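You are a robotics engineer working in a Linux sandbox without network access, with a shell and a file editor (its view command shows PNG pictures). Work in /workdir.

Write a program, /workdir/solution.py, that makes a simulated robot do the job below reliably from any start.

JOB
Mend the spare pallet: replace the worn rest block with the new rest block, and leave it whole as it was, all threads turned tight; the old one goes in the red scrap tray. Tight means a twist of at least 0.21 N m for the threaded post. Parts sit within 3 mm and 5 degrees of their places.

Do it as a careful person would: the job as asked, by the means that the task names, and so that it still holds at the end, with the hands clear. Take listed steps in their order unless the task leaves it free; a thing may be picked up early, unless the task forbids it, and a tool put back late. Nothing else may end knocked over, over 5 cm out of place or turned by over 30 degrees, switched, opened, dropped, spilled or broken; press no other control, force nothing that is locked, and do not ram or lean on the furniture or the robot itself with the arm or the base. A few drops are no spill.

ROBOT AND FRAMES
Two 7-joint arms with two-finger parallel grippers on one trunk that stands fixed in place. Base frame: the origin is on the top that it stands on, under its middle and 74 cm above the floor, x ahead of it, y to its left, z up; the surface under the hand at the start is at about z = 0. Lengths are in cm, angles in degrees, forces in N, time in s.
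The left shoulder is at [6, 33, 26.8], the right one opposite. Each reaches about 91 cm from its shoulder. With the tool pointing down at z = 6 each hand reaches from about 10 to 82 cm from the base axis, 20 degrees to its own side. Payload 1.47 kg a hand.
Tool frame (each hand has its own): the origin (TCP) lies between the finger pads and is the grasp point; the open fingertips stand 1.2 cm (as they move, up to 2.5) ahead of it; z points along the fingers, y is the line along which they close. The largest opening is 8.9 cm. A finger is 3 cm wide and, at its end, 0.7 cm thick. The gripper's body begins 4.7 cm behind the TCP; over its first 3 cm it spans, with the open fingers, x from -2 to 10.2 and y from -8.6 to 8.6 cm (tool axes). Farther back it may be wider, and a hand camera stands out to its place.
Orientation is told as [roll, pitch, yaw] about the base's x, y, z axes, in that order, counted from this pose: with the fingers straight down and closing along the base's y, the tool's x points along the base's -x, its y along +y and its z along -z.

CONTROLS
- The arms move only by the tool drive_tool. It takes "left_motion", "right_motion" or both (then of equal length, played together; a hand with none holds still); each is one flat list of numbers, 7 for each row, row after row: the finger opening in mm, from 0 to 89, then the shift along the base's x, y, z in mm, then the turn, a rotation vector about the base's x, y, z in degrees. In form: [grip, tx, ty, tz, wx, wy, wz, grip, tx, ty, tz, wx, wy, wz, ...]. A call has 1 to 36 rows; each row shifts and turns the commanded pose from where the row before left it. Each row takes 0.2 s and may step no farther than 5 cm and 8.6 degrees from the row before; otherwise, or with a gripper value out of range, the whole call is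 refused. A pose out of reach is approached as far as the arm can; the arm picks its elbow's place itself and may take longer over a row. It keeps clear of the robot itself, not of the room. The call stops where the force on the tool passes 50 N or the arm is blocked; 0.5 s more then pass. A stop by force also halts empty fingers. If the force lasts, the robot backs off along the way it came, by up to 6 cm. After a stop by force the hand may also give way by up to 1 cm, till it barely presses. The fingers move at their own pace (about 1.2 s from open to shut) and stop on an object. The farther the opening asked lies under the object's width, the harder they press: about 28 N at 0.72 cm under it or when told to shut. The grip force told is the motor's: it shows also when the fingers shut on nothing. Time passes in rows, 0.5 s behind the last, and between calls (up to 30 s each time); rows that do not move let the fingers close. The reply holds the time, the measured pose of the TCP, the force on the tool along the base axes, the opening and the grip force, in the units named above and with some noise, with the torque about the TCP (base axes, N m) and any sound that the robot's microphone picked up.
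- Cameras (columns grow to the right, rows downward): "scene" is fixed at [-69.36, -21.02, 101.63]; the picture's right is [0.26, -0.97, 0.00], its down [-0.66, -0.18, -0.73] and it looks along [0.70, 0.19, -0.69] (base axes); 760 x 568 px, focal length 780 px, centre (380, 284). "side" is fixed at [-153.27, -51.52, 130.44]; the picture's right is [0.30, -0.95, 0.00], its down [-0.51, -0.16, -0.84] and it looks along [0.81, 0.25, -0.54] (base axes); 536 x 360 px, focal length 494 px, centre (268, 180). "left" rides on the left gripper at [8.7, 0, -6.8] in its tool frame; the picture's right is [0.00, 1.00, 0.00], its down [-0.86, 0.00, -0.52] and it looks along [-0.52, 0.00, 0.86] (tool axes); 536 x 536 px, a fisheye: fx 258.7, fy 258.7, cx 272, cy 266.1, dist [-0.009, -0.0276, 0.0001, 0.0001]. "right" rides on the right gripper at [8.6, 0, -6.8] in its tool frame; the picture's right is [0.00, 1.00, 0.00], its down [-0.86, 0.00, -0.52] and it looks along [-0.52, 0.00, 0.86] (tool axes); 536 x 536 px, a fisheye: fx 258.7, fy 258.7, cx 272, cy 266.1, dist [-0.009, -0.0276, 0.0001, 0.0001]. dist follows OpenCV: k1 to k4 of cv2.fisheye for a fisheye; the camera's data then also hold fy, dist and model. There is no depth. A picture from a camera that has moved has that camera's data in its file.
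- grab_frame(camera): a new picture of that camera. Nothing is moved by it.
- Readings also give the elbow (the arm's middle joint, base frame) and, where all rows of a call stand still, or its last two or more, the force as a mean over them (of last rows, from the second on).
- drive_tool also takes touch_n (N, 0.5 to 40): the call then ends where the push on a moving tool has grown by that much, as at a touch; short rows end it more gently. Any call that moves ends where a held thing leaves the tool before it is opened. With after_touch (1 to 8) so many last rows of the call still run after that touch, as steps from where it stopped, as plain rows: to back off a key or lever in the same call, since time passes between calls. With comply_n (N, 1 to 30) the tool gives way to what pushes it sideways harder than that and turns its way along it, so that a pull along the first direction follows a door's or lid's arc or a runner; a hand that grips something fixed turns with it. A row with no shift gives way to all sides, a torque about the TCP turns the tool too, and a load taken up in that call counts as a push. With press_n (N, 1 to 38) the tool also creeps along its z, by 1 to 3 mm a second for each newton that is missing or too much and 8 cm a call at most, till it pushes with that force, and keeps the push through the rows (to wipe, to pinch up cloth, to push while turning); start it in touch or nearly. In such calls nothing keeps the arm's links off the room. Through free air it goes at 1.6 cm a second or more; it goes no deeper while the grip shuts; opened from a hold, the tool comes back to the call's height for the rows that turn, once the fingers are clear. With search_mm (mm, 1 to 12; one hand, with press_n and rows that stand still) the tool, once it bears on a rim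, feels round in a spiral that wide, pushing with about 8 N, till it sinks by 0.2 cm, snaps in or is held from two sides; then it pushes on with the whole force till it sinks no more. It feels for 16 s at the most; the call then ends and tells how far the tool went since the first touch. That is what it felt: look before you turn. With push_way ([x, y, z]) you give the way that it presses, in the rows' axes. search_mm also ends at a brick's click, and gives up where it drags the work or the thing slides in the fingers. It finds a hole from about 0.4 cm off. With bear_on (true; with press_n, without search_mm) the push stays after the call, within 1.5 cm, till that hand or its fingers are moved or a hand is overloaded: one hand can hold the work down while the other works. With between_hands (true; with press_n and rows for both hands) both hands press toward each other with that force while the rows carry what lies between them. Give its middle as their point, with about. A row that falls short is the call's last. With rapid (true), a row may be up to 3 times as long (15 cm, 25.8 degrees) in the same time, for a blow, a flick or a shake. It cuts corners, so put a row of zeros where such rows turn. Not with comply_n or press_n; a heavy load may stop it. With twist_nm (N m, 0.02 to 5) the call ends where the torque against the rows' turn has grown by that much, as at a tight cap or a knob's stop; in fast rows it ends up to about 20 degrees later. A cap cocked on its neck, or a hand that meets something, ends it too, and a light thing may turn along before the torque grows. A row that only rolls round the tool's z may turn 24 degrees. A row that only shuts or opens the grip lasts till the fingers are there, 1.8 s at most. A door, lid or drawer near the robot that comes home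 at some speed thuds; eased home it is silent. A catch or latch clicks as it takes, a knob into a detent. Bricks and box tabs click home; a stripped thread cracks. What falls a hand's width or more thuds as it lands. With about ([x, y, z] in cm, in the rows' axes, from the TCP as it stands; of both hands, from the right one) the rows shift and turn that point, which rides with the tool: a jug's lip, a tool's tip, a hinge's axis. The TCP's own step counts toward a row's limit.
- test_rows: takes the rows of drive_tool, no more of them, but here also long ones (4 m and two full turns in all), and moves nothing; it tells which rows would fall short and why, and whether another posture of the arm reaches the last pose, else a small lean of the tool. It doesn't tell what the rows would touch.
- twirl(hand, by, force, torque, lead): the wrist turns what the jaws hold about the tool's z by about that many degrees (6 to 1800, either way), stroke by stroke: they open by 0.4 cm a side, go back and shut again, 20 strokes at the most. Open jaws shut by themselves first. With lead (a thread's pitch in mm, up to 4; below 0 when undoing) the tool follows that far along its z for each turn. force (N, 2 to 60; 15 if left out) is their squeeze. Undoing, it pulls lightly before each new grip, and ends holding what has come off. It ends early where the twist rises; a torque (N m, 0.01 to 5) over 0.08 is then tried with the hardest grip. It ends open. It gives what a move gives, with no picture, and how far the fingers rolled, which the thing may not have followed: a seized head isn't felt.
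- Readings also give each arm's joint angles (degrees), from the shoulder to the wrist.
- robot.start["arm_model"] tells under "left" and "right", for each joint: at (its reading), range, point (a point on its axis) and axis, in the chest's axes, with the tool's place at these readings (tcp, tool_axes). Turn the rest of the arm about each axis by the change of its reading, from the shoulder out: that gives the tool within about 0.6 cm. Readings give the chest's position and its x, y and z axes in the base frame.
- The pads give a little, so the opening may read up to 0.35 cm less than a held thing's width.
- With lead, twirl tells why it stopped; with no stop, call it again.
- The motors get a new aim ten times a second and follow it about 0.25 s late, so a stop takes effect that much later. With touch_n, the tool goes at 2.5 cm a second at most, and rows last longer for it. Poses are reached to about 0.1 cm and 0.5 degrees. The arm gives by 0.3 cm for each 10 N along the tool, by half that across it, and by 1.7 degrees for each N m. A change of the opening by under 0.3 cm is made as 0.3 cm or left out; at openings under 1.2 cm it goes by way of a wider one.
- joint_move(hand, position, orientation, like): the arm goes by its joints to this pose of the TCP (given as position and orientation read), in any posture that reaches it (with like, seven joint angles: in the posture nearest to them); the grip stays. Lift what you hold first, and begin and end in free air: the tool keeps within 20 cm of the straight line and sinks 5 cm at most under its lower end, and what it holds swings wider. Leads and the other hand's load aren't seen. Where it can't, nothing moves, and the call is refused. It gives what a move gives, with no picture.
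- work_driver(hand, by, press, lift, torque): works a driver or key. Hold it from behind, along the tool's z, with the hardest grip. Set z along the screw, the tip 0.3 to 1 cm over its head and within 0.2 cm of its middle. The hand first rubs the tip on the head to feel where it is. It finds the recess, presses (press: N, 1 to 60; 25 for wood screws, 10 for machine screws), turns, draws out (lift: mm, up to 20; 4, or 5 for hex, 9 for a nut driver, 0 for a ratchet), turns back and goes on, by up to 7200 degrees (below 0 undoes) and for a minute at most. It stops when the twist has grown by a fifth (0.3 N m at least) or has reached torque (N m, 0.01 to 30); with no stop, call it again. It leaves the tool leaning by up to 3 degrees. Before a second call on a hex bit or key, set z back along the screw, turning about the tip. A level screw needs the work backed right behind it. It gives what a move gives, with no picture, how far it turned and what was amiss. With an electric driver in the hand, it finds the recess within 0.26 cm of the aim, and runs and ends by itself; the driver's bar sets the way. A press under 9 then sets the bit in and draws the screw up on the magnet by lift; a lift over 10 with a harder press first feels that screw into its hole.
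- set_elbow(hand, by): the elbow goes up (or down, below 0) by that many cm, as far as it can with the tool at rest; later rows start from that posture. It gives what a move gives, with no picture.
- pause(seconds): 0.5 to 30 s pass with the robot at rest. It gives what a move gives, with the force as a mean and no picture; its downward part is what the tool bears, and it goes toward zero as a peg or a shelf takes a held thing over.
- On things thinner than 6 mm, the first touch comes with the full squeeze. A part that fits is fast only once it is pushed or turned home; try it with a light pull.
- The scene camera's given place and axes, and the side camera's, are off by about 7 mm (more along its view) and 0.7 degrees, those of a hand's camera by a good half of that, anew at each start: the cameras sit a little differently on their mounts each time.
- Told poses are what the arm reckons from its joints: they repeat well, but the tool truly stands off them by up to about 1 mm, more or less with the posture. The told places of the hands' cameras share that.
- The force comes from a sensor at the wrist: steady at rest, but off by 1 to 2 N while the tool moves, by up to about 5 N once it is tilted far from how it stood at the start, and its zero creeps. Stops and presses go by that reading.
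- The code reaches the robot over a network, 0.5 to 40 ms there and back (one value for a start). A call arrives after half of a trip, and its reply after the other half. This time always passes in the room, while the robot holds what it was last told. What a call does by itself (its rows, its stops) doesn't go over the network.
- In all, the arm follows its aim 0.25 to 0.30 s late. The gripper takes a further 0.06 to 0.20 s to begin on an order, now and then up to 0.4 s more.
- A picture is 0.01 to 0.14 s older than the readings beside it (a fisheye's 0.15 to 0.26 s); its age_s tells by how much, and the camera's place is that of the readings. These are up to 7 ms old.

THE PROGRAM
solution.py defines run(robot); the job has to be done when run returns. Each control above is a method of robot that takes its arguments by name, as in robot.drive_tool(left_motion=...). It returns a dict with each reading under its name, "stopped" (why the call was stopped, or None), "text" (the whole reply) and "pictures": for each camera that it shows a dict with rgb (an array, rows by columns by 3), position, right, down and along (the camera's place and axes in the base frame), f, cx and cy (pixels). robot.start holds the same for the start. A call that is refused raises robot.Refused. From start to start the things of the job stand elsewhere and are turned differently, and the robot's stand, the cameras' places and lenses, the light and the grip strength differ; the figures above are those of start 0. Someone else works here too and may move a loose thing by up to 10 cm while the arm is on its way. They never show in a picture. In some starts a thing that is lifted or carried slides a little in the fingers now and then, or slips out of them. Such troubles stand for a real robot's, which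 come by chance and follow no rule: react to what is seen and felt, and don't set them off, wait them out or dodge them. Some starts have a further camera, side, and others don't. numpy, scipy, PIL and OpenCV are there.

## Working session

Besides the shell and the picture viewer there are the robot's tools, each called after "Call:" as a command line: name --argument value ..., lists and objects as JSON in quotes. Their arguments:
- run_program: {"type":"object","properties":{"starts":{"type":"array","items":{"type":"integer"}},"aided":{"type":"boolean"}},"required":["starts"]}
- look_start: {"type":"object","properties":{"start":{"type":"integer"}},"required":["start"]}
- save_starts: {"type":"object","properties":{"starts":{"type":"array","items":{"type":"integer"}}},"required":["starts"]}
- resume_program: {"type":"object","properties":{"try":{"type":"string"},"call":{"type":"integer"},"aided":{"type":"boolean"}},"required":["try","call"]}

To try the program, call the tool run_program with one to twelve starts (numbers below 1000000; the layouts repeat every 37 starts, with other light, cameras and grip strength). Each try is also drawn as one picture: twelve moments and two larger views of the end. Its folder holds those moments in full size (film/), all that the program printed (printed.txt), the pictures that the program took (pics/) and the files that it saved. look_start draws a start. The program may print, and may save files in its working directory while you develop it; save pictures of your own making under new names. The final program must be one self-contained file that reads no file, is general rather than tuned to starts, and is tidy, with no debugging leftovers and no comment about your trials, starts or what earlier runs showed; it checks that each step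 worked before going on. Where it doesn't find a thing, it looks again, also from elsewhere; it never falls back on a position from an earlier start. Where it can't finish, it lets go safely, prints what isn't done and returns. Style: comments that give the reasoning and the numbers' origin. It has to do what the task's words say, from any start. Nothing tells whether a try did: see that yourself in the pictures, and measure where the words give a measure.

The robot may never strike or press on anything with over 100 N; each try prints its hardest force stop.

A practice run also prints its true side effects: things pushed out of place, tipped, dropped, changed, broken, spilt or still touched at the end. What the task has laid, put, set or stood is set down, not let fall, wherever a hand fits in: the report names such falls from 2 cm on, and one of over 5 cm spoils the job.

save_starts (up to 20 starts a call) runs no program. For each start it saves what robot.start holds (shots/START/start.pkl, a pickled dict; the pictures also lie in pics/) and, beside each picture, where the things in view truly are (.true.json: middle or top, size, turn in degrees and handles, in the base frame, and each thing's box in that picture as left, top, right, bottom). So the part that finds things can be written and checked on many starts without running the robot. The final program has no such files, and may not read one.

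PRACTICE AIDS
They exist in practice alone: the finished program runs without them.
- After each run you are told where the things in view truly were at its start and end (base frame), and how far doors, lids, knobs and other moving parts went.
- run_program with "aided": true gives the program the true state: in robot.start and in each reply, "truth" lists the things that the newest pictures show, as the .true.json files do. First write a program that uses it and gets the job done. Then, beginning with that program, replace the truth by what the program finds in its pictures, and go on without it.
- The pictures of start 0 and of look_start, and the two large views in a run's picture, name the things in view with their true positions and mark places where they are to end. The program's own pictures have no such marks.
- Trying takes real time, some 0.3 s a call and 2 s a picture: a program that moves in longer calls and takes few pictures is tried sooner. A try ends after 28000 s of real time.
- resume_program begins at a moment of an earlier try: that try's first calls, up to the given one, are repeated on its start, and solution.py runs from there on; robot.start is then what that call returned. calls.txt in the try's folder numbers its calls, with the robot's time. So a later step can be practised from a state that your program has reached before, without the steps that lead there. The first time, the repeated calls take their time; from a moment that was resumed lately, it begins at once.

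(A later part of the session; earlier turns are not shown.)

```bash
cd /workdir && cat src/e_job.py
```

```text
# ---------------------------------------------------------------- the job

STROKE = 260            # degrees of one stroke of the wrist
LEAD = 0.125 * STROKE / 360     # how far a post goes in a stroke, at 1.25 mm pitch
TIGHT = 0.21            # N m, as asked
FIRM = 0.38             # N m, what is aimed for, to have a margin
# Heights over the deck of each part's underside: where it belongs, and where it
# would stand on the tops of dowels, block or studs instead of going over them.
HOME = {BLOCK: 0.0, KEEPER: 1.2, POST: 2.2}
RIM = {BLOCK: 1.0, KEEPER: 6.6, POST: 3.6}
THREAD = 0.56           # a post not yet screwed in stands that much higher


class Part:
    def __init__(self, name, shape, pose, along=0.0):
        self.name, self.shape, self.pose = name, shape, pose
        self.home = frame([along, 0, HOME.get(shape, 0)])     # in the pallet's frame
        self.lost = False     # whether it must be searched for
        self.grip = self.in_hand = None       # while it is held: how, and its pose in the tool's frame

    @property
    def middle(self):
        return placed(self.pose, self.shape.middle)

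    @property
    def lying(self):
        return tilt(self.pose) > 40

    def boxes(self):
        if self.shape is TRAY:        # its floor, and walls of under 1 cm
            length, width, height = TRAY.size
            return [(self.pose, (length, width, FLOOR))] + [
                (self.pose @ frame(place * side), size) for side in (-1, 1)
                for place, size in ((X * (length - 1) / 2, (1, width, height)),
                                    (Y * (width - 1) / 2, (length, 1, height)))]
        return [(self.pose @ frame(UP * piece[:, 2].min()), np.ptp(piece, axis=0)) for piece in self.shape.pieces]


class Grip:
    """A way to hold a part: the tool's pose in the part's frame. The fingers close
    along the given bearing, lean about that line, and may be shifted along the part."""

    def __init__(self, shape, closing=90, lean=0, along=0):
        from_below = abs(lean) > 90           # a block on its head is taken by its flange
        self.width = 3.0 if shape is POST else np.ptp(shape.pieces[0 if from_below else -1] @ heading(closing))
        self.opening = self.width + (2.2 if abs(lean) < 40 else 1.4)      # what has fallen lies near things
        # The pads take a post by its top 4.5 cm (more when it has to be stood up),
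        # the block by its body, and the keeper just down to its underside. They
        # still hold when they go less deep by the slack.
        height, self.slack = {POST: (11.7 - abs(lean) / 25, 2.0), BLOCK: (5.1 - abs(lean) / 50, 2.3),
                              KEEPER: (2.15, 0.45)}[shape]
        if from_below:
            height, self.slack = 0.8, 1.0
        place = UP * height + along * (UP if shape is POST else X)
        self.tool = frame(place, turn(UP, closing - 90) @ turn(Y, lean) @ DOWN)
        self.cost = abs(along) + (3 if shape is BLOCK and self.width > 4 else 0)

    def keep_off(self, room, pose):
        """Back out until the tips clear what lies under them. Tells whether they do."""
        tips = box_points((-1.5, 1.5), (self.opening / 2, self.opening / 2 + 0.8), [fingertip(self.width)] * 2)
        tool = pose @ self.tool
        back = (room.rise(placed(tool, np.vstack([tips, tips * [1, -1, 1]])), 0) + 0.15) / max(-tool[2, 2], 0.3)
        self.tool = self.tool @ frame(-UP * np.clip(back, 0, self.slack))
        self.cost += 2 * max(back, 0)
        return back < self.slack + 0.3        # the arm gives by that much at 10 N


class EndGrip(Grip):
    """A lying block held between its top and its underside, from the given bearing in
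    its frame. It cannot be stood up so, but the hand spans the other way. The pads
    stay 0.8 cm short of its middle, or the tips would meet the table before it does."""

    def __init__(self, way, side):
        self.width, self.opening, self.slack, self.cost = BLOCK.size[2], BLOCK.size[2] + 1.4, 0.7, 5
        inward = heading(way)
        self.tool = frame(BLOCK.middle - 0.8 * inward, np.c_[np.cross(UP * side, inward), UP * side, inward])


class Job:
    def __init__(self, robot):
        self.robot = robot
        self.arm, self.idle = Arm(robot, "left"), Arm(robot, "right")
        self.pallet = None
        self.mount = np.zeros(6)      # the hand camera's error
        self.parts = []
        self.reserved = None          # where the keeper plate is to be put aside
        self.bare = False             # where the table is free
        self.leaflet = []             # boxes that cover the leaflet
        self.other = 0                # heights of whatever else is on the table
        self.step = None              # what is being done

    # ------------------------------------------------------------ looking

    def look(self):
        """A picture from the hand, which must have come to rest."""
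        picture = self.robot.grab_frame(camera=self.arm.side)["pictures"][self.arm.side]
        return View(picture, self.mount, self.arm.pose, self.arm.read("gripper_width"))

    def look_round(self, point, height, twists=(-110, 0, 110)):
        """Views from all sides of a point: the camera circles it as the hand turns.
        Where the hand has no room, it looks from farther out in front of the arm."""
        self.arm.unwind()
        out = (point - self.arm.shoulder) * [1, 1, 0]
        point = self.arm.shoulder + unit(out) * np.clip(norm(out), 22, 62) + UP * height
        aside = unit((self.arm.shoulder + X * 30 - point) * [1, 1, 0])
        room, views = self.room(), []
        for twist in sorted(twists, reverse=bool(self.arm.polar(self.arm.aim)[3] > 0)):
            for distance in (0, 6, 12, 18):
                pose = self.arm.upright(point + aside * distance, twist)
                rise = max(room.rise(placed(pose, hand_points(self.arm.opening)), 3.5) + 2, 0)
                route = self.find_route(shifted(pose, UP * rise)) if rise < 14 else None
                if route:
                    self.arm.follow(route, 4)
                    views.append(self.look())
                    break
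        return views or [self.look()]

    def pallet_boxes(self):
        """Deck, studs, dowels, and the brass bar with its pins."""
        boxes = [(PALLET_MIDDLE - UP * DECK, (30, 18.5, DECK)), (0 * X, (4.6, 0.6, 1.0)), (BAR, BAR_SIZE)]
        for side in (-1, 1):
            boxes += [(X * 6 * side, (0.8, 0.8, 3.6)), (BAR + X * 6.5 * side, (0.8, 0.8, 3.2))]
        return [(self.pallet @ frame(place), size) for place, size in boxes]

    def boxes(self, without=None):
        boxes = ROBOT_BOXES + self.leaflet + [(frame(self.idle.aim[:3, 3] - UP * 3), (14, 17, 30))]
        if self.pallet is not None:
            boxes += self.pallet_boxes()
        for part in self.parts:
            if part is not without and part.in_hand is None:
                boxes = boxes + part.boxes()
        return boxes

    def room(self, without=None):
        return Room(self.boxes(without), self.other)

    def screened(self, views, part):
        """The views, told what may hide the part: the other parts on the pallet."""
        for view in views:
            view.screens = [box for other in self.parts for box in other.boxes()
                            if other is not part and other.in_hand is None and self.on_pallet(other)]
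        return views

    def use(self, side):
        """Work with one arm, and keep the other one aside."""
        if self.arm.side != side:
            self.arm, self.idle = self.idle, self.arm
        self.idle.park()
        self.arm.rise()
        self.arm.open(8.9)
        # At rest a hand is twisted by about half a turn, and only joint 7 tells which
        # way round. The right arm is the left one's mirror image.
        twist = self.arm.read("joint angles")[6] * (1 if side == "left" else -1)
        self.arm.play(self.arm.roll(-0.4 * twist))

    def survey(self):
        """Find all things, and learn how the hand's camera sits."""
        self.parts = []
        hands = {side: Arm(self.robot, side) for side in ("left", "right")}       # as they stood at the start
        views = [View(picture, tool=hands[name].pose, opening=hands[name].opening) if name in hands else View(picture)
                 for name, picture in self.robot.start["pictures"].items()]
        for side, way in ((None, 0), ("left", -40), ("right", 40)):
            if side:          # the first pictures did not do: look from over the middle
                self.use(side)
                views = self.look_round(self.arm.shoulder + heading(way) * 26, 36)
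            seat = guess_seat(views)
            if seat is None:
                continue
            self.use("left" if seat[1] > 0 else "right")
            views = self.look_round(seat, 29, (-120, -60, 0, 60, 120))
            seat = guess_seat(views)
            pallet = None if seat is None else search_pallet(views, seat)
            self.pallet = None if pallet is None else fit_pallet(pallet, views, self.mount)
            if self.pallet is not None:
                break
        else:
            raise GiveUp("the pallet is nowhere to be seen")

        self.posts = [Part("post", POST, None, along) for along in STUDS]
        self.keeper, self.worn = Part("keeper plate", KEEPER, None), Part("worn block", BLOCK, None)
        self.parts = self.posts + [self.keeper, self.worn]
        for part in self.parts:
            part.pose = self.pallet @ part.home
        self.leaflet = find_leaflet(views, self.pallet)
        self.new, self.tray = Part("new block", BLOCK, None), Part("scrap tray", TRAY, None)
        for part in (self.tray, self.new):
            self.discover(part, views, self.pallet[:3, 3])
            self.parts.append(part)
        self.chart(views)

    def chart(self, views):
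        """Note where the table is bare. What covers it besides the known things is
        taken to be as high as the post stand."""
        self.bare = self.bare | bare_table(views, self.pallet)
        known = ndimage.distance_transform_edt(Room(self.boxes()).heights == 0) * Room.STEP
        self.other = 3.0 * ~self.bare * ((known > 1.5) | (self.other > 0))

    def discover(self, part, views, centre):
        """Search the whole table for a part, from more places if need be."""
        for way in (None, 60, -60, 0, 120, -120):
            if way is not None:
                centre = self.arm.shoulder + heading(way) * 36
                views = self.look_round(centre, 32)
            if self.locate(part, views, centre, 45):
                return
        raise GiveUp(f"the {part.name} is nowhere to be seen")

    def locate(self, part, views, centre, reach):
        """Search the views for a part. Tells whether it was found."""
        # Other things of its colour must not be taken for it: its twin, or the brass bar.
        alike = [box for other in self.parts for box in other.boxes()
                 if other is not part and other.shape is part.shape]
        if part.shape is KEEPER:
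            alike.append((self.pallet @ frame(BAR), BAR_SIZE))
        for view, (pose, (length, width, height)) in itertools.product(views, alike):
            view.hide(placed(pose, slab(length + 0.6, width + 0.6, 0.3, np.linspace(0, height + 0.3, 5))))
        taken, likely = self.boxes(part), []
        if part.lost and part is not self.tray:   # it may have dropped home, straight down, or on anything
            taken = ROBOT_BOXES + self.leaflet + alike
            likely = [self.pallet @ part.home, part.pose, shifted(part.pose, -UP * part.pose[2, 3])]
        pose = search(part.shape, self.screened(views, part), centre, reach, taken, likely)
        if pose is not None:
            if part.lost and pose[:3, 0] @ part.pose[:3, 0] < 0:      # of two like turns, the nearer
                pose = pose @ level([0, 0, 0], 180)
            part.pose, part.lost = pose, False
            self.straighten(part)
        return pose is not None

    def straighten(self, part):
        """Make use of how a part must lie: level ones rest on table or deck."""
        if part.shape in (POST, KEEPER) and tilt(part.pose) > 90:     # both ends look alike
            part.pose = spun(part.pose, turn(part.pose[:3, 1], 180), part.middle)
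        if tilt(part.pose) < (5 if part.shape is BLOCK else 3):
            foot = part.pose[:3, 3].copy()
            if np.abs(RESTS - foot[2]).min() < 0.7:
                foot[2] = RESTS[np.argmin(np.abs(RESTS - foot[2]))]
            part.pose = level(foot, bearing(part.pose[:3, 0]))

    def recover(self, part):
        """Find a part that is not where it was."""
        views = self.look_round(part.middle, 24)
        self.check_pallet(views)
        if not self.locate(part, views, part.middle, 20):
            self.discover(part, self.look_round(part.middle, 34), part.middle)
        elif part is not self.tray and norm(self.tray.middle - part.middle) < 22:
            self.check_tray(views)
        self.chart(views)
        if part.shape is POST and part.lying:
            self.find_bore(part)

    def find_bore(self, post):
        """Turn a lying post's frame so that its underside is the end with the dark bore."""
        ends = [post.pose, spun(post.pose, turn(post.pose[:3, 1], 180), post.middle)]
        angles = np.radians(np.arange(0, 360, 30))
        ring = np.c_[np.cos(angles), np.sin(angles), 0 * angles]
        shades = []       # the light in the middle of each end against that round it
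        for end in ends:
            view = self.face(end)
            if view is None:
                shades.append(0.85)
                continue
            end = fit(POST, end, [view], FLAT)
            middle, rim = sample(view.tone[..., 2], view.project(placed(end, [0.2 * ring, 0.95 * ring])))
            shades.append(middle.mean() / np.median(rim))
            if shades[-1] < 0.7:
                break
        post.pose = ends[int(np.argmin(shades))]

    def face(self, end):
        """A view of a lying post's underside from 10 cm before it, or None."""
        room, hand = self.room(), hand_points(self.arm.opening)
        outward = bearing(-end[:3, 2])
        eye = end[:3, 3] * [1, 1, 0] + (heading(outward) + UP) * 10
        poses = [frame(eye - heading(way) * 8.7, turn(UP, way + 180) @ DOWN)      # the camera is 8.7 cm off the TCP
                 for way in outward + np.arange(-90, 91, 30)]
        poses = [shifted(pose, UP * max(room.rise(placed(pose, hand), 2) + 1.5, 0)) for pose in poses]
        for pose in sorted(poses, key=lambda pose: pose[2, 3] + 0.5 * gap(pose, end)):
            route = pose[2, 3] < 26 and abs(self.arm.polar(pose)[3]) <= MAX_TWIST and self.find_route(pose)
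            if route:
                self.arm.follow(route, 4)
                return self.look()
        return None

    def check_pallet(self, views):
        """Follow the pallet, and what is on it, if it has been pushed or moved."""
        pallet = fit_pallet(self.pallet, views)
< truncated lines 289-624 >
...part.in_hand[:2, 3]) > 1):
                raise Trouble("it sits too far askew in the fingers to be turned")
            self.arm.settle(tool(rim + 0.5), part.in_hand[:3, 3])
            self.arm.line(shifted(self.arm.aim, -UP * (proud() + 0.6)), step=0.3, touch_n=5)
            # The fits leave under 0.1 cm of play. A part that stops on a rim is felt
            # in; one that is home must not be, as the spiral would drag the pallet.
            for _ in range(2):
                if proud() > 0.4:
                    self.arm.rest(press_n=8, search_mm=4, push_way=[0, 0, -1])
            if proud() < 0.4:
                return
            self.arm.line(shifted(self.arm.aim, UP * (max(rim + 1.5, 7.5) - bottom - proud())), step=0.6, rest=2)
        raise Trouble("it does not go home")

    def drag(self, part):
        """Draw a part 3.5 cm away from what it lies against. Fingertips 1.6 cm apart
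        ride on a lying post without letting it roll, and fit in the keeper's window;
        where its middle is hemmed in, they press on it near an end."""
        room, opening = self.room(part), 1.6
        points = placed(part.pose, shape_points(part.shape))

        def hindrance(way):       # how far things stand up into its path, or it would fall
            path = points + heading(way) * np.array([1, 2, 3.5])[:, None, None]
            drop = points[:, 2].min() - Room.at(room.heights, path[-1].mean(0))
            return (np.clip(Room.at(room.padded[1], path) - path[..., 2], 0, 1).mean()
                    + np.clip(Room.at(room.padded[2], path[-1]) - path[-1, :, 2], 0, 1).mean() + 0.1 * max(drop, 0))

        to_open = unit(self.spots(part, part.lying)[0][0][:3, 3] - part.middle)
        pull = heading(min(range(0, 360, 15), key=lambda way: hindrance(way) - 0.02 * heading(way) @ to_open)) * 3.5
        length = bearing(part.pose[:3, 2 if part.lying else 0])
        top = np.r_[part.middle[:2], points[:, 2].max() + fingertip(opening)]
        poses = [frame(top + heading(length) * along, turn(UP, length + yaw) @ turn(Y, lean) @ DOWN)
                 for along in {POST: (0, 3.5, -3.5), KEEPER: (0, 5.5, -5.5)}.get(part.shape, (0,))
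                 for yaw in (0, 180) for lean in (0, 20, -20, 35, -35)]
        poses.sort(key=lambda pose: self.awkward(room, pose, opening) + 0.3 * norm(pose[:3, 3] - top))
        self.arm.open(opening)
        for tool in poses[:15]:
            route = self.find_route(shifted(tool, UP * 4))
            if route and self.arm.reaches(route, [shifted(tool, -UP), shifted(tool, pull - UP)]):
                break
        else:
            raise Trouble("the arm finds no way there")
        self.travel(shifted(tool, UP * 4))
        part.lost = True
        self.arm.line(shifted(tool, -UP * 3.5), step=0.25, touch_n=4)     # slowly: the table does not give
        if self.arm.pose[2, 3] < top[2] + 0.9:        # else the fingers are on something higher
            self.arm.line(shifted(self.arm.aim, pull), step=0.3, rest=2, press_n=4, push_way=[0, 0, -1])
        self.arm.line(shifted(self.arm.aim, UP * 5), step=0.6)

    def let_go(self):
        """After a trouble: set down what is still held, and get the hand clear."""
        for part in self.parts:
            if part.in_hand is not None and self.arm.holds():
                with suppress(Trouble):
                    self.arm.line(shifted(self.arm.aim, UP * 2), step=0.5, rest=2, touch_n=12)
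                    self.sight_load(part)
                    part.pose = self.arm.pose @ part.in_hand
                    self.set_down(part, self.plan(part, self.spots(part))[1])
            if part.in_hand is not None and self.arm.holds():
                with suppress(Trouble):       # no way to a better spot: down where it is
                    self.arm.line(shifted(self.arm.aim, -UP * 30), step=0.5, touch_n=3)
            if part.in_hand is not None:
                part.pose, part.in_hand, part.lost = self.arm.pose @ part.in_hand, None, True
        with suppress(Trouble):
            # Empty fingers stay as they are: opening could knock over what fell beside them.
            self.arm.open(self.arm.read("gripper_width") + 1.4 * (self.arm.read("gripper_force") > 5))
            if self.arm.aim[2, 3] < 24:
                self.arm.withdraw()

    # ------------------------------------------------------------ threads

    def centre_on(self, post, twist):
        """Put the open hand exactly on the axis of a post that is on its stud."""
        point = placed(self.pallet @ post.home, UP * 11.7)
        point[2] = post.pose[2, 3] + 11.7
        self.arm.play(self.arm.roll(twist - self.arm.polar(self.arm.aim)[3]))
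        self.arm.settle(self.arm.upright(point, twist), np.zeros(3))

    def regrip(self, twist):
        """Open, turn the wrist back to the twist, and grip the post again.
        Returns the sensor's zeros for lift and torque."""
        # A hand that is off the post's axis makes it bind, and the readings jump.
        # Giving way at both ends of a stroke brings the hand onto the axis.
        self.arm.give_way()
        self.arm.open(4.2)
        poses = self.arm.roll(twist - self.arm.polar(self.arm.aim)[3])
        self.arm.play(poses + poses[-1:] * 3)
        zeros = self.arm.force()[2], self.arm.read("wrist_torque")[2]
        self.arm.grip(3.0)
        self.arm.give_way()
        return zeros

    def unscrew(self, post, grip):
        """Turn a post out, and end holding it."""
        self.approach(post, grip, -STROKE / 2)
        post.pose = fit(POST, post.pose, [self.look()], STANDING, 0.6)
        self.centre_on(post, -STROKE / 2)
        # A post that has only been put on its stud jams when it is turned out
        # at once; it comes free after a part turn inward.
        jammed = post.pose[2, 3] > DECK + HOME[POST] + THREAD - 0.15
        for _ in range(14):
            if jammed:
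                self.regrip(0)
                self.arm.play(self.arm.roll(-STROKE / 2, -LEAD / 2), twist_nm=0.2)
            lift, torque = self.regrip(-STROKE / 2)
            # The arm gives by 0.3 cm for 10 N: these rises pull with 4 N while it
            # turns and with 10 N at the end, unless the post has come off.
            stroke = [shifted(pose, UP * 0.12) for pose in [self.arm.aim] + self.arm.roll(STROKE, LEAD)]
            self.arm.play(stroke + [shifted(stroke[-1], UP * 0.18)] * 4)
            jammed = abs(self.arm.read("wrist_torque")[2] - torque) > 0.18
            eased = shifted(self.arm.aim, -UP * (0.3 + jammed * LEAD))
            # The thread's last turn has play, so only a real lift shows that it is off.
            if self.arm.force()[2] - lift > -3.8 and self.lifts(1.2):
                post.pose = shifted(post.pose, UP * (self.arm.pose[2, 3] - 11.7 - post.pose[2, 3]))
                return
            self.arm.line(eased)
        raise Trouble("it does not come off")

    def run_in(self, post):
        """Put a post on its stud, and turn it in to just short of the keeper plate.
        One post alone would tip the plate over the block's flange, and its far end
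        would then keep the other post off its thread."""
        if self.on_pallet(post):
            self.approach(post, Grip(POST), STROKE / 2)
        else:
            # On the thread's mouth a post can lean far over, so it gets its first
            # stroke before the fingers open.
            goal = self.fetch(post)
            twist = self.arm.polar(goal @ inverse(post.in_hand))[3]
            self.fit_on(post, spun(goal, turn(UP, STROKE / 2 - twist)))
            post.pose, post.in_hand = shifted(self.pallet @ post.home, UP * (THREAD - LEAD)), None
            self.stroke_in()
            self.arm.open(5.2)
        self.centre_on(post, STROKE / 2)
        for _ in range(int((post.pose[2, 3] - DECK - HOME[POST]) / LEAD)):
            self.regrip(STROKE / 2)
            if self.stroke_in():
                break
        if self.leave(post) > THREAD / 2:
            raise Trouble("its thread has not caught")

    def stroke_in(self):
        """Tells whether the post bears on something: running in takes under 0.05 N m."""
        return self.arm.play(self.arm.roll(-STROKE, -LEAD), twist_nm=0.1)

    def leave(self, post):
        """Let go of a post, and see how far it stands over its home."""
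        self.arm.open(5.2)
        self.arm.rest(2)
        post.pose = fit(POST, shifted(self.pallet @ post.home, UP * 0.2), [self.look()], STANDING, 0.7)
        self.arm.line(shifted(self.arm.aim, UP * 8))
        return post.pose[2, 3] - DECK - HOME[POST]

    def creep(self):
        """Turn on in steps of 3 degrees, for as long as the post bears but does not
        hold firmly. Tells the torque that it bore at the end, and the turn."""
        _, zero = self.regrip(60)
        torques = []
        while len(torques) < 40:
            self.arm.play(self.arm.roll(-3) * 3)
            torques.append(self.arm.read("wrist_torque")[2] - zero)
            # One reading can be 0.1 N m off, so a firm stop has to show twice. The
            # fingers slip at 0.35 to 0.55 N m, well before the thread could strip.
            if len(torques) >= 3 and min(torques[-2:]) > FIRM:
                return min(torques[-2:]), 3 * len(torques)
            loose = len(torques) >= 4 and np.median(torques[-4:]) < 0.07
            slipping = np.median([0] * 10 + torques[-20:]) > 1.4 * TIGHT
            if loose or slipping:
                break
        return np.median(torques[-10:]), 3 * len(torques)

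    def tighten(self, post):
        """Turn a post until it holds. Tells how far the hand had to turn."""
        self.approach(post, Grip(POST), 60)
        self.centre_on(post, 60)
        turned = 0
        for _ in range(8):
            torque, degrees = self.creep()
            turned += degrees
            if torque > 1.25 * TIGHT:
                break
            self.regrip(STROKE / 2)
            self.stroke_in()
            turned += STROKE / 2 - self.arm.polar(self.arm.aim)[3]
        if self.leave(post) > 0.25:
            raise Trouble("it is not down on the keeper plate")
        if torque < 1.1 * TIGHT:
            raise Trouble("it does not get tight")
        return turned

    # ------------------------------------------------------------ steps

    def attempt(self, step, action, *parts):
        """Do a step; after a trouble let go, look afresh and try again."""
        self.step = step
        for _ in range(9):
            try:
                self.arm.unwind()
                for thing in self.parts:
                    if thing.lost:
                        self.recover(thing)
                return action(*parts)
            except Trouble as trouble:
                reason = str(trouble)
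                print(f"Trouble to {step}: {reason}.")
                self.let_go()
        raise GiveUp(reason)

    def move_aside(self, part):
        grip, goal = self.plan(part, self.spots(part))
        self.take(part, grip)
        self.set_down(part, goal)

    def stand_up(self, part):
        """A part that is not level sits askew in the fingers, so it is set down first."""
        if tilt(part.pose) > 1 and not self.on_pallet(part):
            self.move_aside(part)
            self.arm.unwind()

    def put_aside(self, part):
        if tilt(part.pose) > 1 or part.pose[2, 3] > 0.3:      # else it stands on the table already
            self.move_aside(part)

    def scrap(self, part):
        if self.in_tray(part):
            return
        self.stand_up(part)
        floor = self.tray.pose @ frame(UP * FLOOR)
        grip, goal = self.plan(part, [(floor @ level([0, 0, 0], yaw), 0) for yaw in range(0, 180, 30)])
        self.take(part, grip)
        # Over the rim's height all the way, since the tray may have been moved.
        self.arm.line(shifted(self.arm.aim, UP * max(6.5 - (self.arm.pose @ part.in_hand)[2, 3], 0)), step=1.2)
        self.travel(shifted(goal, UP * 6.5) @ inverse(part.in_hand), part)
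        before = self.tray.pose
        self.confirm(self.tray, self.look(), 1.5)
        self.lower(part, shifted(goal, (self.tray.pose - before)[:3, 3]))
        if not self.in_tray(part):
            raise Trouble("it is not in the tray")

    def fetch(self, part):
        """Pick a part up for its place on the pallet; tells the pose it is to have."""
        self.stand_up(part)
        grip, goal = self.plan(part, [(self.pallet @ part.home, 0)])
        self.take(part, grip)
        return goal

    def put_on(self, part):
        if not self.on_pallet(part):
            self.fit_on(part, self.fetch(part))
            self.release(part, DECK + HOME[part.shape])
        if not self.on_pallet(part):
            raise Trouble("it is not at its place")

    def inspect(self):
        """A last look from all sides at the pallet, and at the tray."""
        views = self.look_round(self.pallet[:3, 3], 28)
        self.check_pallet(views)
        for part in self.posts + [self.keeper, self.new]:
            # Only the posts show their height well; they are down only if all is.
            part.pose = fit(part.shape, self.pallet @ part.home, self.screened(views, part),
                            STANDING if part.shape is POST else FLAT)
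            if match(part.shape, part.pose, views) < 0.35 or not self.on_pallet(part):
                raise Trouble(f"the {part.name} is not at its place")
        for part in (self.tray, self.worn):
            part.lost = match(part.shape, fit(part.shape, part.pose, views, FLAT), views, 1.5) < 0.3

    def mend(self):
        self.attempt("find the things", self.survey)
        self.reserved = self.spots(self.keeper)[0][0][:3, 3]
        for number, post in enumerate(self.posts, 1):
            self.attempt(f"take post {number} off", self.put_aside, post)
        self.attempt("take the keeper plate off", self.put_aside, self.keeper)
        self.attempt("put the worn block in the tray", self.scrap, self.worn)
        self.attempt("put the new block on", self.put_on, self.new)
        self.attempt("put the keeper plate back", self.put_on, self.keeper)
        for number, post in enumerate(self.posts, 1):
            self.attempt(f"screw post {number} on", self.run_in, post)
        # Tightening one post can ease the other, so they take turns until one
        # holds at once: within the 25 degrees that pads and wrist give.
        for visit in range(8):
            turned = self.attempt("turn the posts tight", self.tighten, self.posts[(visit + 1) % 2])
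            if visit >= 2 and turned < 25:
                break
        self.attempt("check the pallet", self.inspect)
        self.attempt("keep the worn block in the tray", self.scrap, self.worn)


def run(robot):
    job = Job(robot)
    try:
        job.mend()
        print("The pallet is mended.")
    except GiveUp as error:
        with suppress(Trouble):
            job.arm.rise()
        print(f"Not done: {job.step}, and all after it ({error}).")
```

```bash
cd /workdir && sed -n 285,630p src/e_job.py
```

```text
    def check_pallet(self, views):
        """Follow the pallet, and what is on it, if it has been pushed or moved."""
        pallet = fit_pallet(self.pallet, views)
        if pallet is None:
            pallet = search_pallet(views, self.pallet[:3, 3], bearing(self.pallet[:3, 0]))
            pallet = None if pallet is None else fit_pallet(pallet, views)
        # Smaller differences are within what a single view can tell.
        if pallet is not None and (gap(pallet, self.pallet) > 0.25 or norm(turn_between(pallet, self.pallet)) > 1.2):
            for part in self.parts:
                if part.in_hand is None and self.on_pallet(part):
                    part.pose = pallet @ inverse(self.pallet) @ part.pose
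            self.pallet = pallet

    def check_tray(self, views):
        """Follow the tray: it is light, and what falls or is dragged beside it may push it."""
        pose = fit(TRAY, self.tray.pose, self.screened(views, self.tray), FLAT, 1.5)
        if match(TRAY, pose, views) > 0.6:
            self.tray.pose = pose
        else:
            self.locate(self.tray, views, self.tray.middle, 18)

    def confirm(self, part, view, window=1.0):
        """Check that a part lies about where it is thought to, and correct that."""
        pose = fit(part.shape, part.pose, self.screened([view], part), FLAT, window)
        # Moved along its length, the keeper still fits on its long sides, but better elsewhere.
        slides = np.arange(-10, 10.1, 0.5)[:, None] * pose[:3, 0] * (part.shape is KEEPER)
        scores = match(part.shape, pose, [view], 4, slides)       # glare can eat 3 pixels of an edge
        if scores[len(slides) // 2] < max(0.5, scores.max() - 0.12):
            part.lost = True
            raise Trouble("it is not where it was")
        moved, part.pose = gap(pose, part.pose), pose
        return moved

    def on_pallet(self, part):
        """Whether a part is at its place, or for a post at least on its stud."""
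        offset = placed(inverse(self.pallet @ part.home), part.pose[:3, 3])
        return (norm(offset[:2]) < 0.5 and -0.5 < offset[2] < (0.8 if part.shape is POST else 0.35)
                and tilt(part.pose) < (3 if offset[2] > 0.35 else 6))

    def in_tray(self, part):
        """Whether a part's middle is well inside the walls, and it is down on the floor."""
        pose = inverse(self.tray.pose) @ part.pose
        return ((np.abs(placed(pose, part.shape.middle)[:2]) < TRAY.size[:2] / 2 - 1.5).all()
                and placed(pose, part.shape.vertices)[:, 2].min() < 1.0)

    # ------------------------------------------------------------ planning

    def spots(self, part, lying=False):
        """Poses on bare table to put a part aside in, each with its cost."""
        taken = Room(self.boxes(part)).heights > 0
        free = ndimage.distance_transform_edt(self.bare & ~taken) * Room.STEP
        points = square(self.pallet[:3, 3], 34, 1.0, [0]).reshape(-1, 3)
        reach = norm(points - self.arm.shoulder)
        cost = 0.3 * norm(points - part.middle * [1, 1, 0]) + 2 * np.maximum(24 - reach, 0) + np.maximum(reach - 55, 0)
        # A standing post is taller than the hand's camera passes when it works
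        # low, and that sweeps 10.4 cm round the TCP.
        shunned = [(post.middle, 14 if part.shape is not POST else 9) for post in self.posts
                   if post is not part and not self.on_pallet(post)]
        shunned += [(other.middle, 22) for other in self.parts if other is not part and tilt(other.pose) > 1]
        if part.shape is POST:
            shunned += [(self.pallet[:3, 3], 15), (self.new.middle, 15), (self.tray.middle, 15), (self.reserved, 14)]
        for point, distance in shunned:
            cost += 2 * np.maximum(distance - norm((points - point)[:, :2]), 0)
        yaws = [0] if part.shape is POST and not lying else np.arange(0, 180, 15)
        way_up = np.eye(4)
        if lying:         # along x, with the same side on top as now; a block on its head goes on its end
            along = turn(UP, -bearing(part.pose[:3, 2])) @ part.pose[:3, :3]
            along = turn(Y, (90 if part.shape is POST else 100) - tilt(part.pose)) @ along
            way_up = resting(part.shape, turn(Y, 100) if tilt(part.pose) > 140 else along)
        half = np.ptp(placed(way_up, part.shape.vertices), axis=0) / 2
        spine = np.linspace(half[1] - half[0], half[0] - half[1], 5)[:, None]
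        slack = np.array([Room.at(free, points[:, None] + spine * heading(yaw)).min(1) for yaw in yaws]) - half[1]
        wanted = 12 if lying else 6       # a leaning hand needs more room
        cost = cost + 1.2 * np.maximum(wanted - slack, 0) + 20 * np.maximum(2 - slack, 0)
        found = []
        for _ in range(9 if lying else 5):
            way, index = np.unravel_index(np.argmin(cost), cost.shape)
            found.append((level(points[index], yaws[way]) @ way_up, cost[way, index]))
            cost[:, norm(points - points[index]) < 4] = np.inf
        return found

    def routes(self, room, start, goal, points, loaded):
        """Ways for the hand (with its points) from pose to pose over whatever is
        in between, the lowest and shortest first. They differ in which of swinging,
        reaching out and twisting comes first. A load goes just over things, so that
        it cannot fall far; the empty hand goes higher."""
        first, last = self.arm.polar(start), self.arm.polar(goal)
        # Twisting pushes the elbow out of line, so it should wait till after the upright.
        early_twist = self.arm.passes_upright(start, goal) * min(abs(last[3] - first[3]) / 5, 10)
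        found = []
        for way, out, twist in itertools.product((0.5, 0, 1), repeat=3):
            poses = self.arm.swing(first, first + (last - first) * [way, out, 0.5, twist, 0.5, 0.5], last)
            hands = np.array([placed(pose, points) for pose in poses])
            rises = room.rise(hands, 2)
            beside = rises > 22           # too high to go over, so it has to go close by
            rises = np.where(beside, room.rise(hands, 0), rises) + (1.0 if loaded else 2.5)
            own = np.array([pose[2, 3] for pose in poses])
            heights = own + np.clip(ndimage.maximum_filter1d(rises, 3), 0, 22)
            # No dips between two humps.
            heights = np.minimum(np.maximum.accumulate(heights), np.maximum.accumulate(heights[::-1])[::-1])
            if not loaded:
                away = np.array([min(gap(pose, start), gap(pose, goal)) for pose in poses])
                heights = np.maximum(heights, np.minimum(own + away, 18))
            cost = heights.max() + heights.mean() + 0.2 * len(poses) + 10 * beside.mean() + 100 * (rises.max() > 25)
            cost += early_twist * ((out, twist) != (1, 0))
            found.append((cost, [shifted(pose, UP * rise) for pose, rise in zip(poses, heights - own)] + [goal]))
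        return [route for _, route in sorted(found, key=lambda pair: pair[0])]

    def grips(self, part, room):
        """The ways to take hold of a part as it lies."""
        if part.in_hand is not None:
            part.grip.tool = inverse(part.in_hand)
            return [part.grip]
        if part.shape is POST and self.on_pallet(part):
            return [Grip(POST)]
        closings = {POST: across(part.pose) + np.array([0, 180]) if part.lying else range(0, 360, 30),
                    BLOCK: (90, 270, 0, 180), KEEPER: (90, 270)}[part.shape]
        leans = (125, 140, 155) if tilt(part.pose) > 140 else (45, 60, 75, 90) if part.lying else (0, 12, 24, 36)
        leans = sorted({lean * side for lean in leans for side in (1, -1)}, key=abs)
        shifts = {POST: (0, 2, -2, 4, -4, -6) if part.lying else (0,), BLOCK: (0,), KEEPER: (0, 4.5, -4.5)}[part.shape]
        grips = [Grip(part.shape, *way) for way in itertools.product(closings, leans, shifts)]
        if part.shape is BLOCK and 70 < tilt(part.pose) < 110:
            down = bearing(-part.pose[2, :2])
            grips += [EndGrip(down + lean, side) for lean in (0, 15, -15, 30, -30) for side in (1, -1)]
        return [grip for grip in grips if grip.keep_off(room, part.pose)]

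    def awkward(self, room, tool, opening):
        """A cost for a pose of the hand; from 100 on it will not do."""
        twist, lean = self.arm.polar(tool)[3], 180 - tilt(tool)
        wrist = tool[:3, 3] - 25 * tool[:3, 2]
        own, other = (norm((wrist - arm.shoulder)[:2]) for arm in (self.arm, self.idle))
        # With the wrist near its shoulder the arm is folded up, and the elbow dives
        # toward the table; the more so as the fingers point outward.
        outward = max(tool[:3, 2] @ unit((tool[:3, 3] - self.arm.shoulder) * [1, 1, 0]), 0)
        folded = max(19 + 18 * outward - own, 0)
        return (room.tightness(placed(tool, hand_points(opening)))
                + 2 * (twist / 90) ** 2 + 0.2 * max(abs(twist) - MAX_TWIST, 0) + 100 * (abs(twist) > MAX_TWIST + 25)
                + 0.1 * lean + 2 * (lean / 45) ** 2 + 0.8 * folded + 100 * (folded > 12) + 0.8 * max(30 - other, 0))

    def backs_out(self, room, tool, opening):
        """Whether the hand has room to come in and to draw back along its fingers."""
        hand = hand_points(opening)
        return all(room.rise(placed(tool @ frame(-UP * back), hand), 0) <= 0 for back in (3, 6, 9))

    def turned_goals(self, room, part, goals):
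        """The goals, given as (pose, cost), in all turns that serve as well."""
        any_way_round = tilt(goals[0][0]) < 1 if part.shape is POST else part.lying
        found = []
        for (goal, cost), spin in itertools.product(goals, range(0, 360, 30 if any_way_round else 180)):
            goal = spun(goal, turn(UP, spin), placed(goal, part.shape.middle))
            if part is self.keeper and spin and goal[2, 3] > DECK:
                cost += 8         # it fits both ways round, but goes back as it was if it can
            if tilt(goal) > 40:   # what is laid down must then be within the hand's reach from its top
                grips = [Grip(part.shape, across(goal) + way, lean) for way in (0, 180) for lean in (45, -45)]
                later = min([self.awkward(room, goal @ grip.tool, grip.opening)
                             for grip in grips if grip.keep_off(room, goal)], default=100)
                if later >= 100:
                    continue
                cost += later
            found.append((goal, cost))
        return found

    def choose(self, part, goals):
        """The easiest grip and goal that have room and are in reach, or None."""
        room, options = self.room(part), []
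        goals = self.turned_goals(room, part, goals)
        for grip in self.grips(part, room):
            start = part.pose @ grip.tool
            if part.shape is POST and self.on_pallet(part):
                start = self.arm.upright(start[:3, 3])
            cost = grip.cost + self.awkward(room, start, grip.opening)
            for goal, extra in goals if cost < 100 else ():
                end = goal @ grip.tool
                swing = abs(self.arm.polar(end)[3] - self.arm.polar(start)[3])
                ending = self.awkward(room, end, grip.opening)
                if ending < 100:
                    options.append((cost + extra + ending + swing / 60, grip, start, end))
        options.sort(key=lambda option: option[0])
        hand, ways_in, failures = hand_points(self.arm.opening), {}, 0
        for _, grip, start, end in options:
            if not (self.backs_out(room, start, grip.opening) and self.backs_out(room, end, grip.opening)):
                continue
            if grip not in ways_in:
                routes = self.routes(self.room(), self.arm.aim, start @ frame(-UP * 9), hand, False)
                ways_in[grip] = next((route + [start] for route in routes[:3]
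                                      if self.arm.reaches(route + [start])), None)
            if ways_in[grip] is None:
                continue
            load = np.vstack([hand, placed(inverse(grip.tool), shape_points(part.shape))])
            routes = self.routes(room, start, end, load, True)
            way_out = [end @ frame(-UP * 9), shifted(end @ frame(-UP * 9), UP * 8)]
            if any(self.arm.reaches(ways_in[grip], route, way_out) for route in routes[:3]):
                return grip, end @ inverse(grip.tool)
            failures += 1
            if failures > 20:
                break
        return None

    def plan(self, part, goals):
        """A grip and a goal. If there are none, room is made for the next try."""
        choice = self.choose(part, goals)
        if choice:
            return choice
        if part.in_hand is None and not self.on_pallet(part):
            self.make_room(part)
        raise Trouble("the hand could not get round it")

    def make_room(self, part):
        """Bring a fallen part into the open as it lies, or take away a tall one that
        stands within the camera's sweep. Failing both, drag it."""
        movable = [part] if part.lying and part.shape is not KEEPER else []
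        movable += [other for other in self.posts + [self.new] if other is not part and tilt(part.pose) > 1
                    and tilt(other.pose) < 1 and not self.on_pallet(other) and norm(other.middle - part.middle) < 14]
        for thing in movable:
            choice = self.choose(thing, self.spots(thing, thing.lying))
            if choice:
                self.take(thing, choice[0])
                self.set_down(thing, choice[1])
                return
        self.drag(part)

    # ------------------------------------------------------------ handling

    def find_route(self, goal, part=None):
        """The best route to a pose that the arm can follow, or None."""
        points = hand_points(self.arm.opening)
        if part:
            points = np.vstack([points, placed(part.in_hand, shape_points(part.shape))])
        routes = self.routes(self.room(), self.arm.aim, goal, points, bool(part))
        return next((route for route in routes[:12] if self.arm.reaches(route)), None)

    def travel(self, goal, part=None):
        """Go to a pose. A load goes slowly, so that it stays on its feet if it slips."""
        if self.arm.passes_upright(self.arm.aim, goal) and not self.arm.flipped():
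            self.arm.raise_elbow(3)
        route = self.find_route(goal, part)
        if not route:
            raise Trouble("the arm finds no way there")
        self.arm.follow(route, 1.6 if part else 4)

    def approach(self, part, grip, twist=None):
        """Bring the open fingers round a part, checking it from afar and close up."""
        def tool():
            pose = part.pose @ grip.tool
            return pose if twist is None else self.arm.upright(pose[:3, 3], twist)

        def hover():
            return tool() @ frame(-UP * (7 if part.shape is POST else 9))

        self.arm.open(grip.opening)
        self.travel(hover())
        if self.arm.flipped():        # this can only be undone with empty fingers
            self.arm.unwind()
            self.travel(hover())
        view = self.look()
        if self.on_pallet(part):
            self.check_pallet([view])
        if self.on_pallet(part) and part.shape is BLOCK:
            part.pose = self.pallet @ part.home   # the keeper's bed shows it better than its scuffed top
        else:
            self.confirm(part, view)
        self.arm.line(hover() @ frame(UP * 2))
        if self.arm.line(tool(), step=0.5, rest=2, touch_n=5):
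            part.lost = True
            raise Trouble("something is in the fingers' way")
        if part.shape is BLOCK and part.lying:
            return            # the fingers and their shadow now hide its outline
        if self.confirm(part, self.look(), 0.6) > 0.5:
            part.lost = True
            raise Trouble("it has moved")

    def take(self, part, grip):
        """Pick a part up and lift it off whatever it sat on."""
        seated = self.on_pallet(part)
        if seated and part.shape is POST:
            self.unscrew(part, grip)
        else:
            self.approach(part, grip)
            self.arm.grip(grip.width)
        part.grip, part.in_hand = grip, inverse(self.arm.pose) @ part.pose
        if not self.lifts(DECK + RIM[part.shape] + 0.6 - part.pose[2, 3] if seated else 1.5):
            part.in_hand, part.lost = None, True
            raise Trouble("it is stuck")

    def lifts(self, rise):
        """Tells whether what is held comes up freely. The pallet weighs about 28 N
        and is loose: a part that sticks must not lift it."""
        return not self.arm.line(shifted(self.arm.aim, UP * rise), step=0.5, touch_n=12)

    def sight_load(self, part):
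        """See how the part sits in the fingers now: it may have slid or tipped."""
        view, found = self.look(), []
        for slide, free in itertools.product((0, 1.2, 2.4) if part.shape is POST else (0, 1.2), (STANDING, LOOSE)):
            pose = fit(part.shape, self.arm.pose @ part.in_hand @ frame(-UP * slide), [view], free)
            # The more has changed, the better it has to fit to be believed.
            doubt = 0.05 * bool(slide) + (free is LOOSE) * (0.08 if part.shape is POST else 0.2)
            found.append((match(part.shape, pose, [view], 3) - doubt, pose))
        score, pose = max(found, key=lambda pair: pair[0])
        if score > 0.5:
            part.in_hand = inverse(self.arm.pose) @ pose
        return view

    def release(self, part, height):
        """Open the fingers, draw back, and see that the part stays at that height."""
        pose, part.in_hand = self.arm.pose @ part.in_hand, None
        part.pose = pose if tilt(pose) > 40 else level([*pose[:2, 3], height], bearing(pose[:3, 0]))
        self.arm.open(self.arm.load + 1.4)
        self.arm.line(self.arm.aim @ frame(-UP * 9), step=1.5, rest=2)
        self.confirm(part, self.look())

    def set_down(self, part, goal):
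        """Carry the part to the goal and lower it until it stands."""
        self.travel(shifted(goal, UP * 1.5) @ inverse(part.in_hand), part)
        self.sight_load(part)
        self.lower(part, goal)

    def lower(self, part, goal):
        self.arm.line(shifted(goal, UP * 1.5) @ inverse(part.in_hand), step=1.2)
        if not self.arm.line(shifted(self.arm.aim, -UP * 3), step=0.3, touch_n=3):
            raise Trouble("it does not touch down")
        self.release(part, goal[2, 3])

    def fit_on(self, part, goal):
        """Carry the part over its place on the pallet and lower it home, still held."""
        like = inverse(self.pallet @ part.home) @ goal        # which of its like turns
        bottom = DECK + HOME[part.shape] + (THREAD if part.shape is POST else 0)

        def tool(height):
            pose = self.pallet @ part.home @ level([0, 0, 0], bearing(like[:3, 0]))
            return shifted(pose, UP * (height - pose[2, 3])) @ inverse(part.in_hand)

        def proud():
            return (self.arm.pose @ part.in_hand)[2, 3] - bottom

        rim = DECK + RIM[part.shape]
        self.travel(tool(max(rim + 1.5, 7.5)), part)
        for _ in range(4):
            self.check_pallet([self.sight_load(part)])
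            if part.shape is POST and (tilt(part.in_hand) < 177 or norm(part.in_hand[:2, 3]) > 1):
                raise Trouble("it sits too far askew in the fingers to be turned")
            self.arm.settle(tool(rim + 0.5), part.in_hand[:3, 3])
            self.arm.line(shifted(self.arm.aim, -UP * (proud() + 0.6)), step=0.3, touch_n=5)
            # The fits leave under 0.1 cm of play. A part that stops on a rim is felt
            # in; one that is home must not be, as the spiral would drag the pallet.
            for _ in range(2):
```

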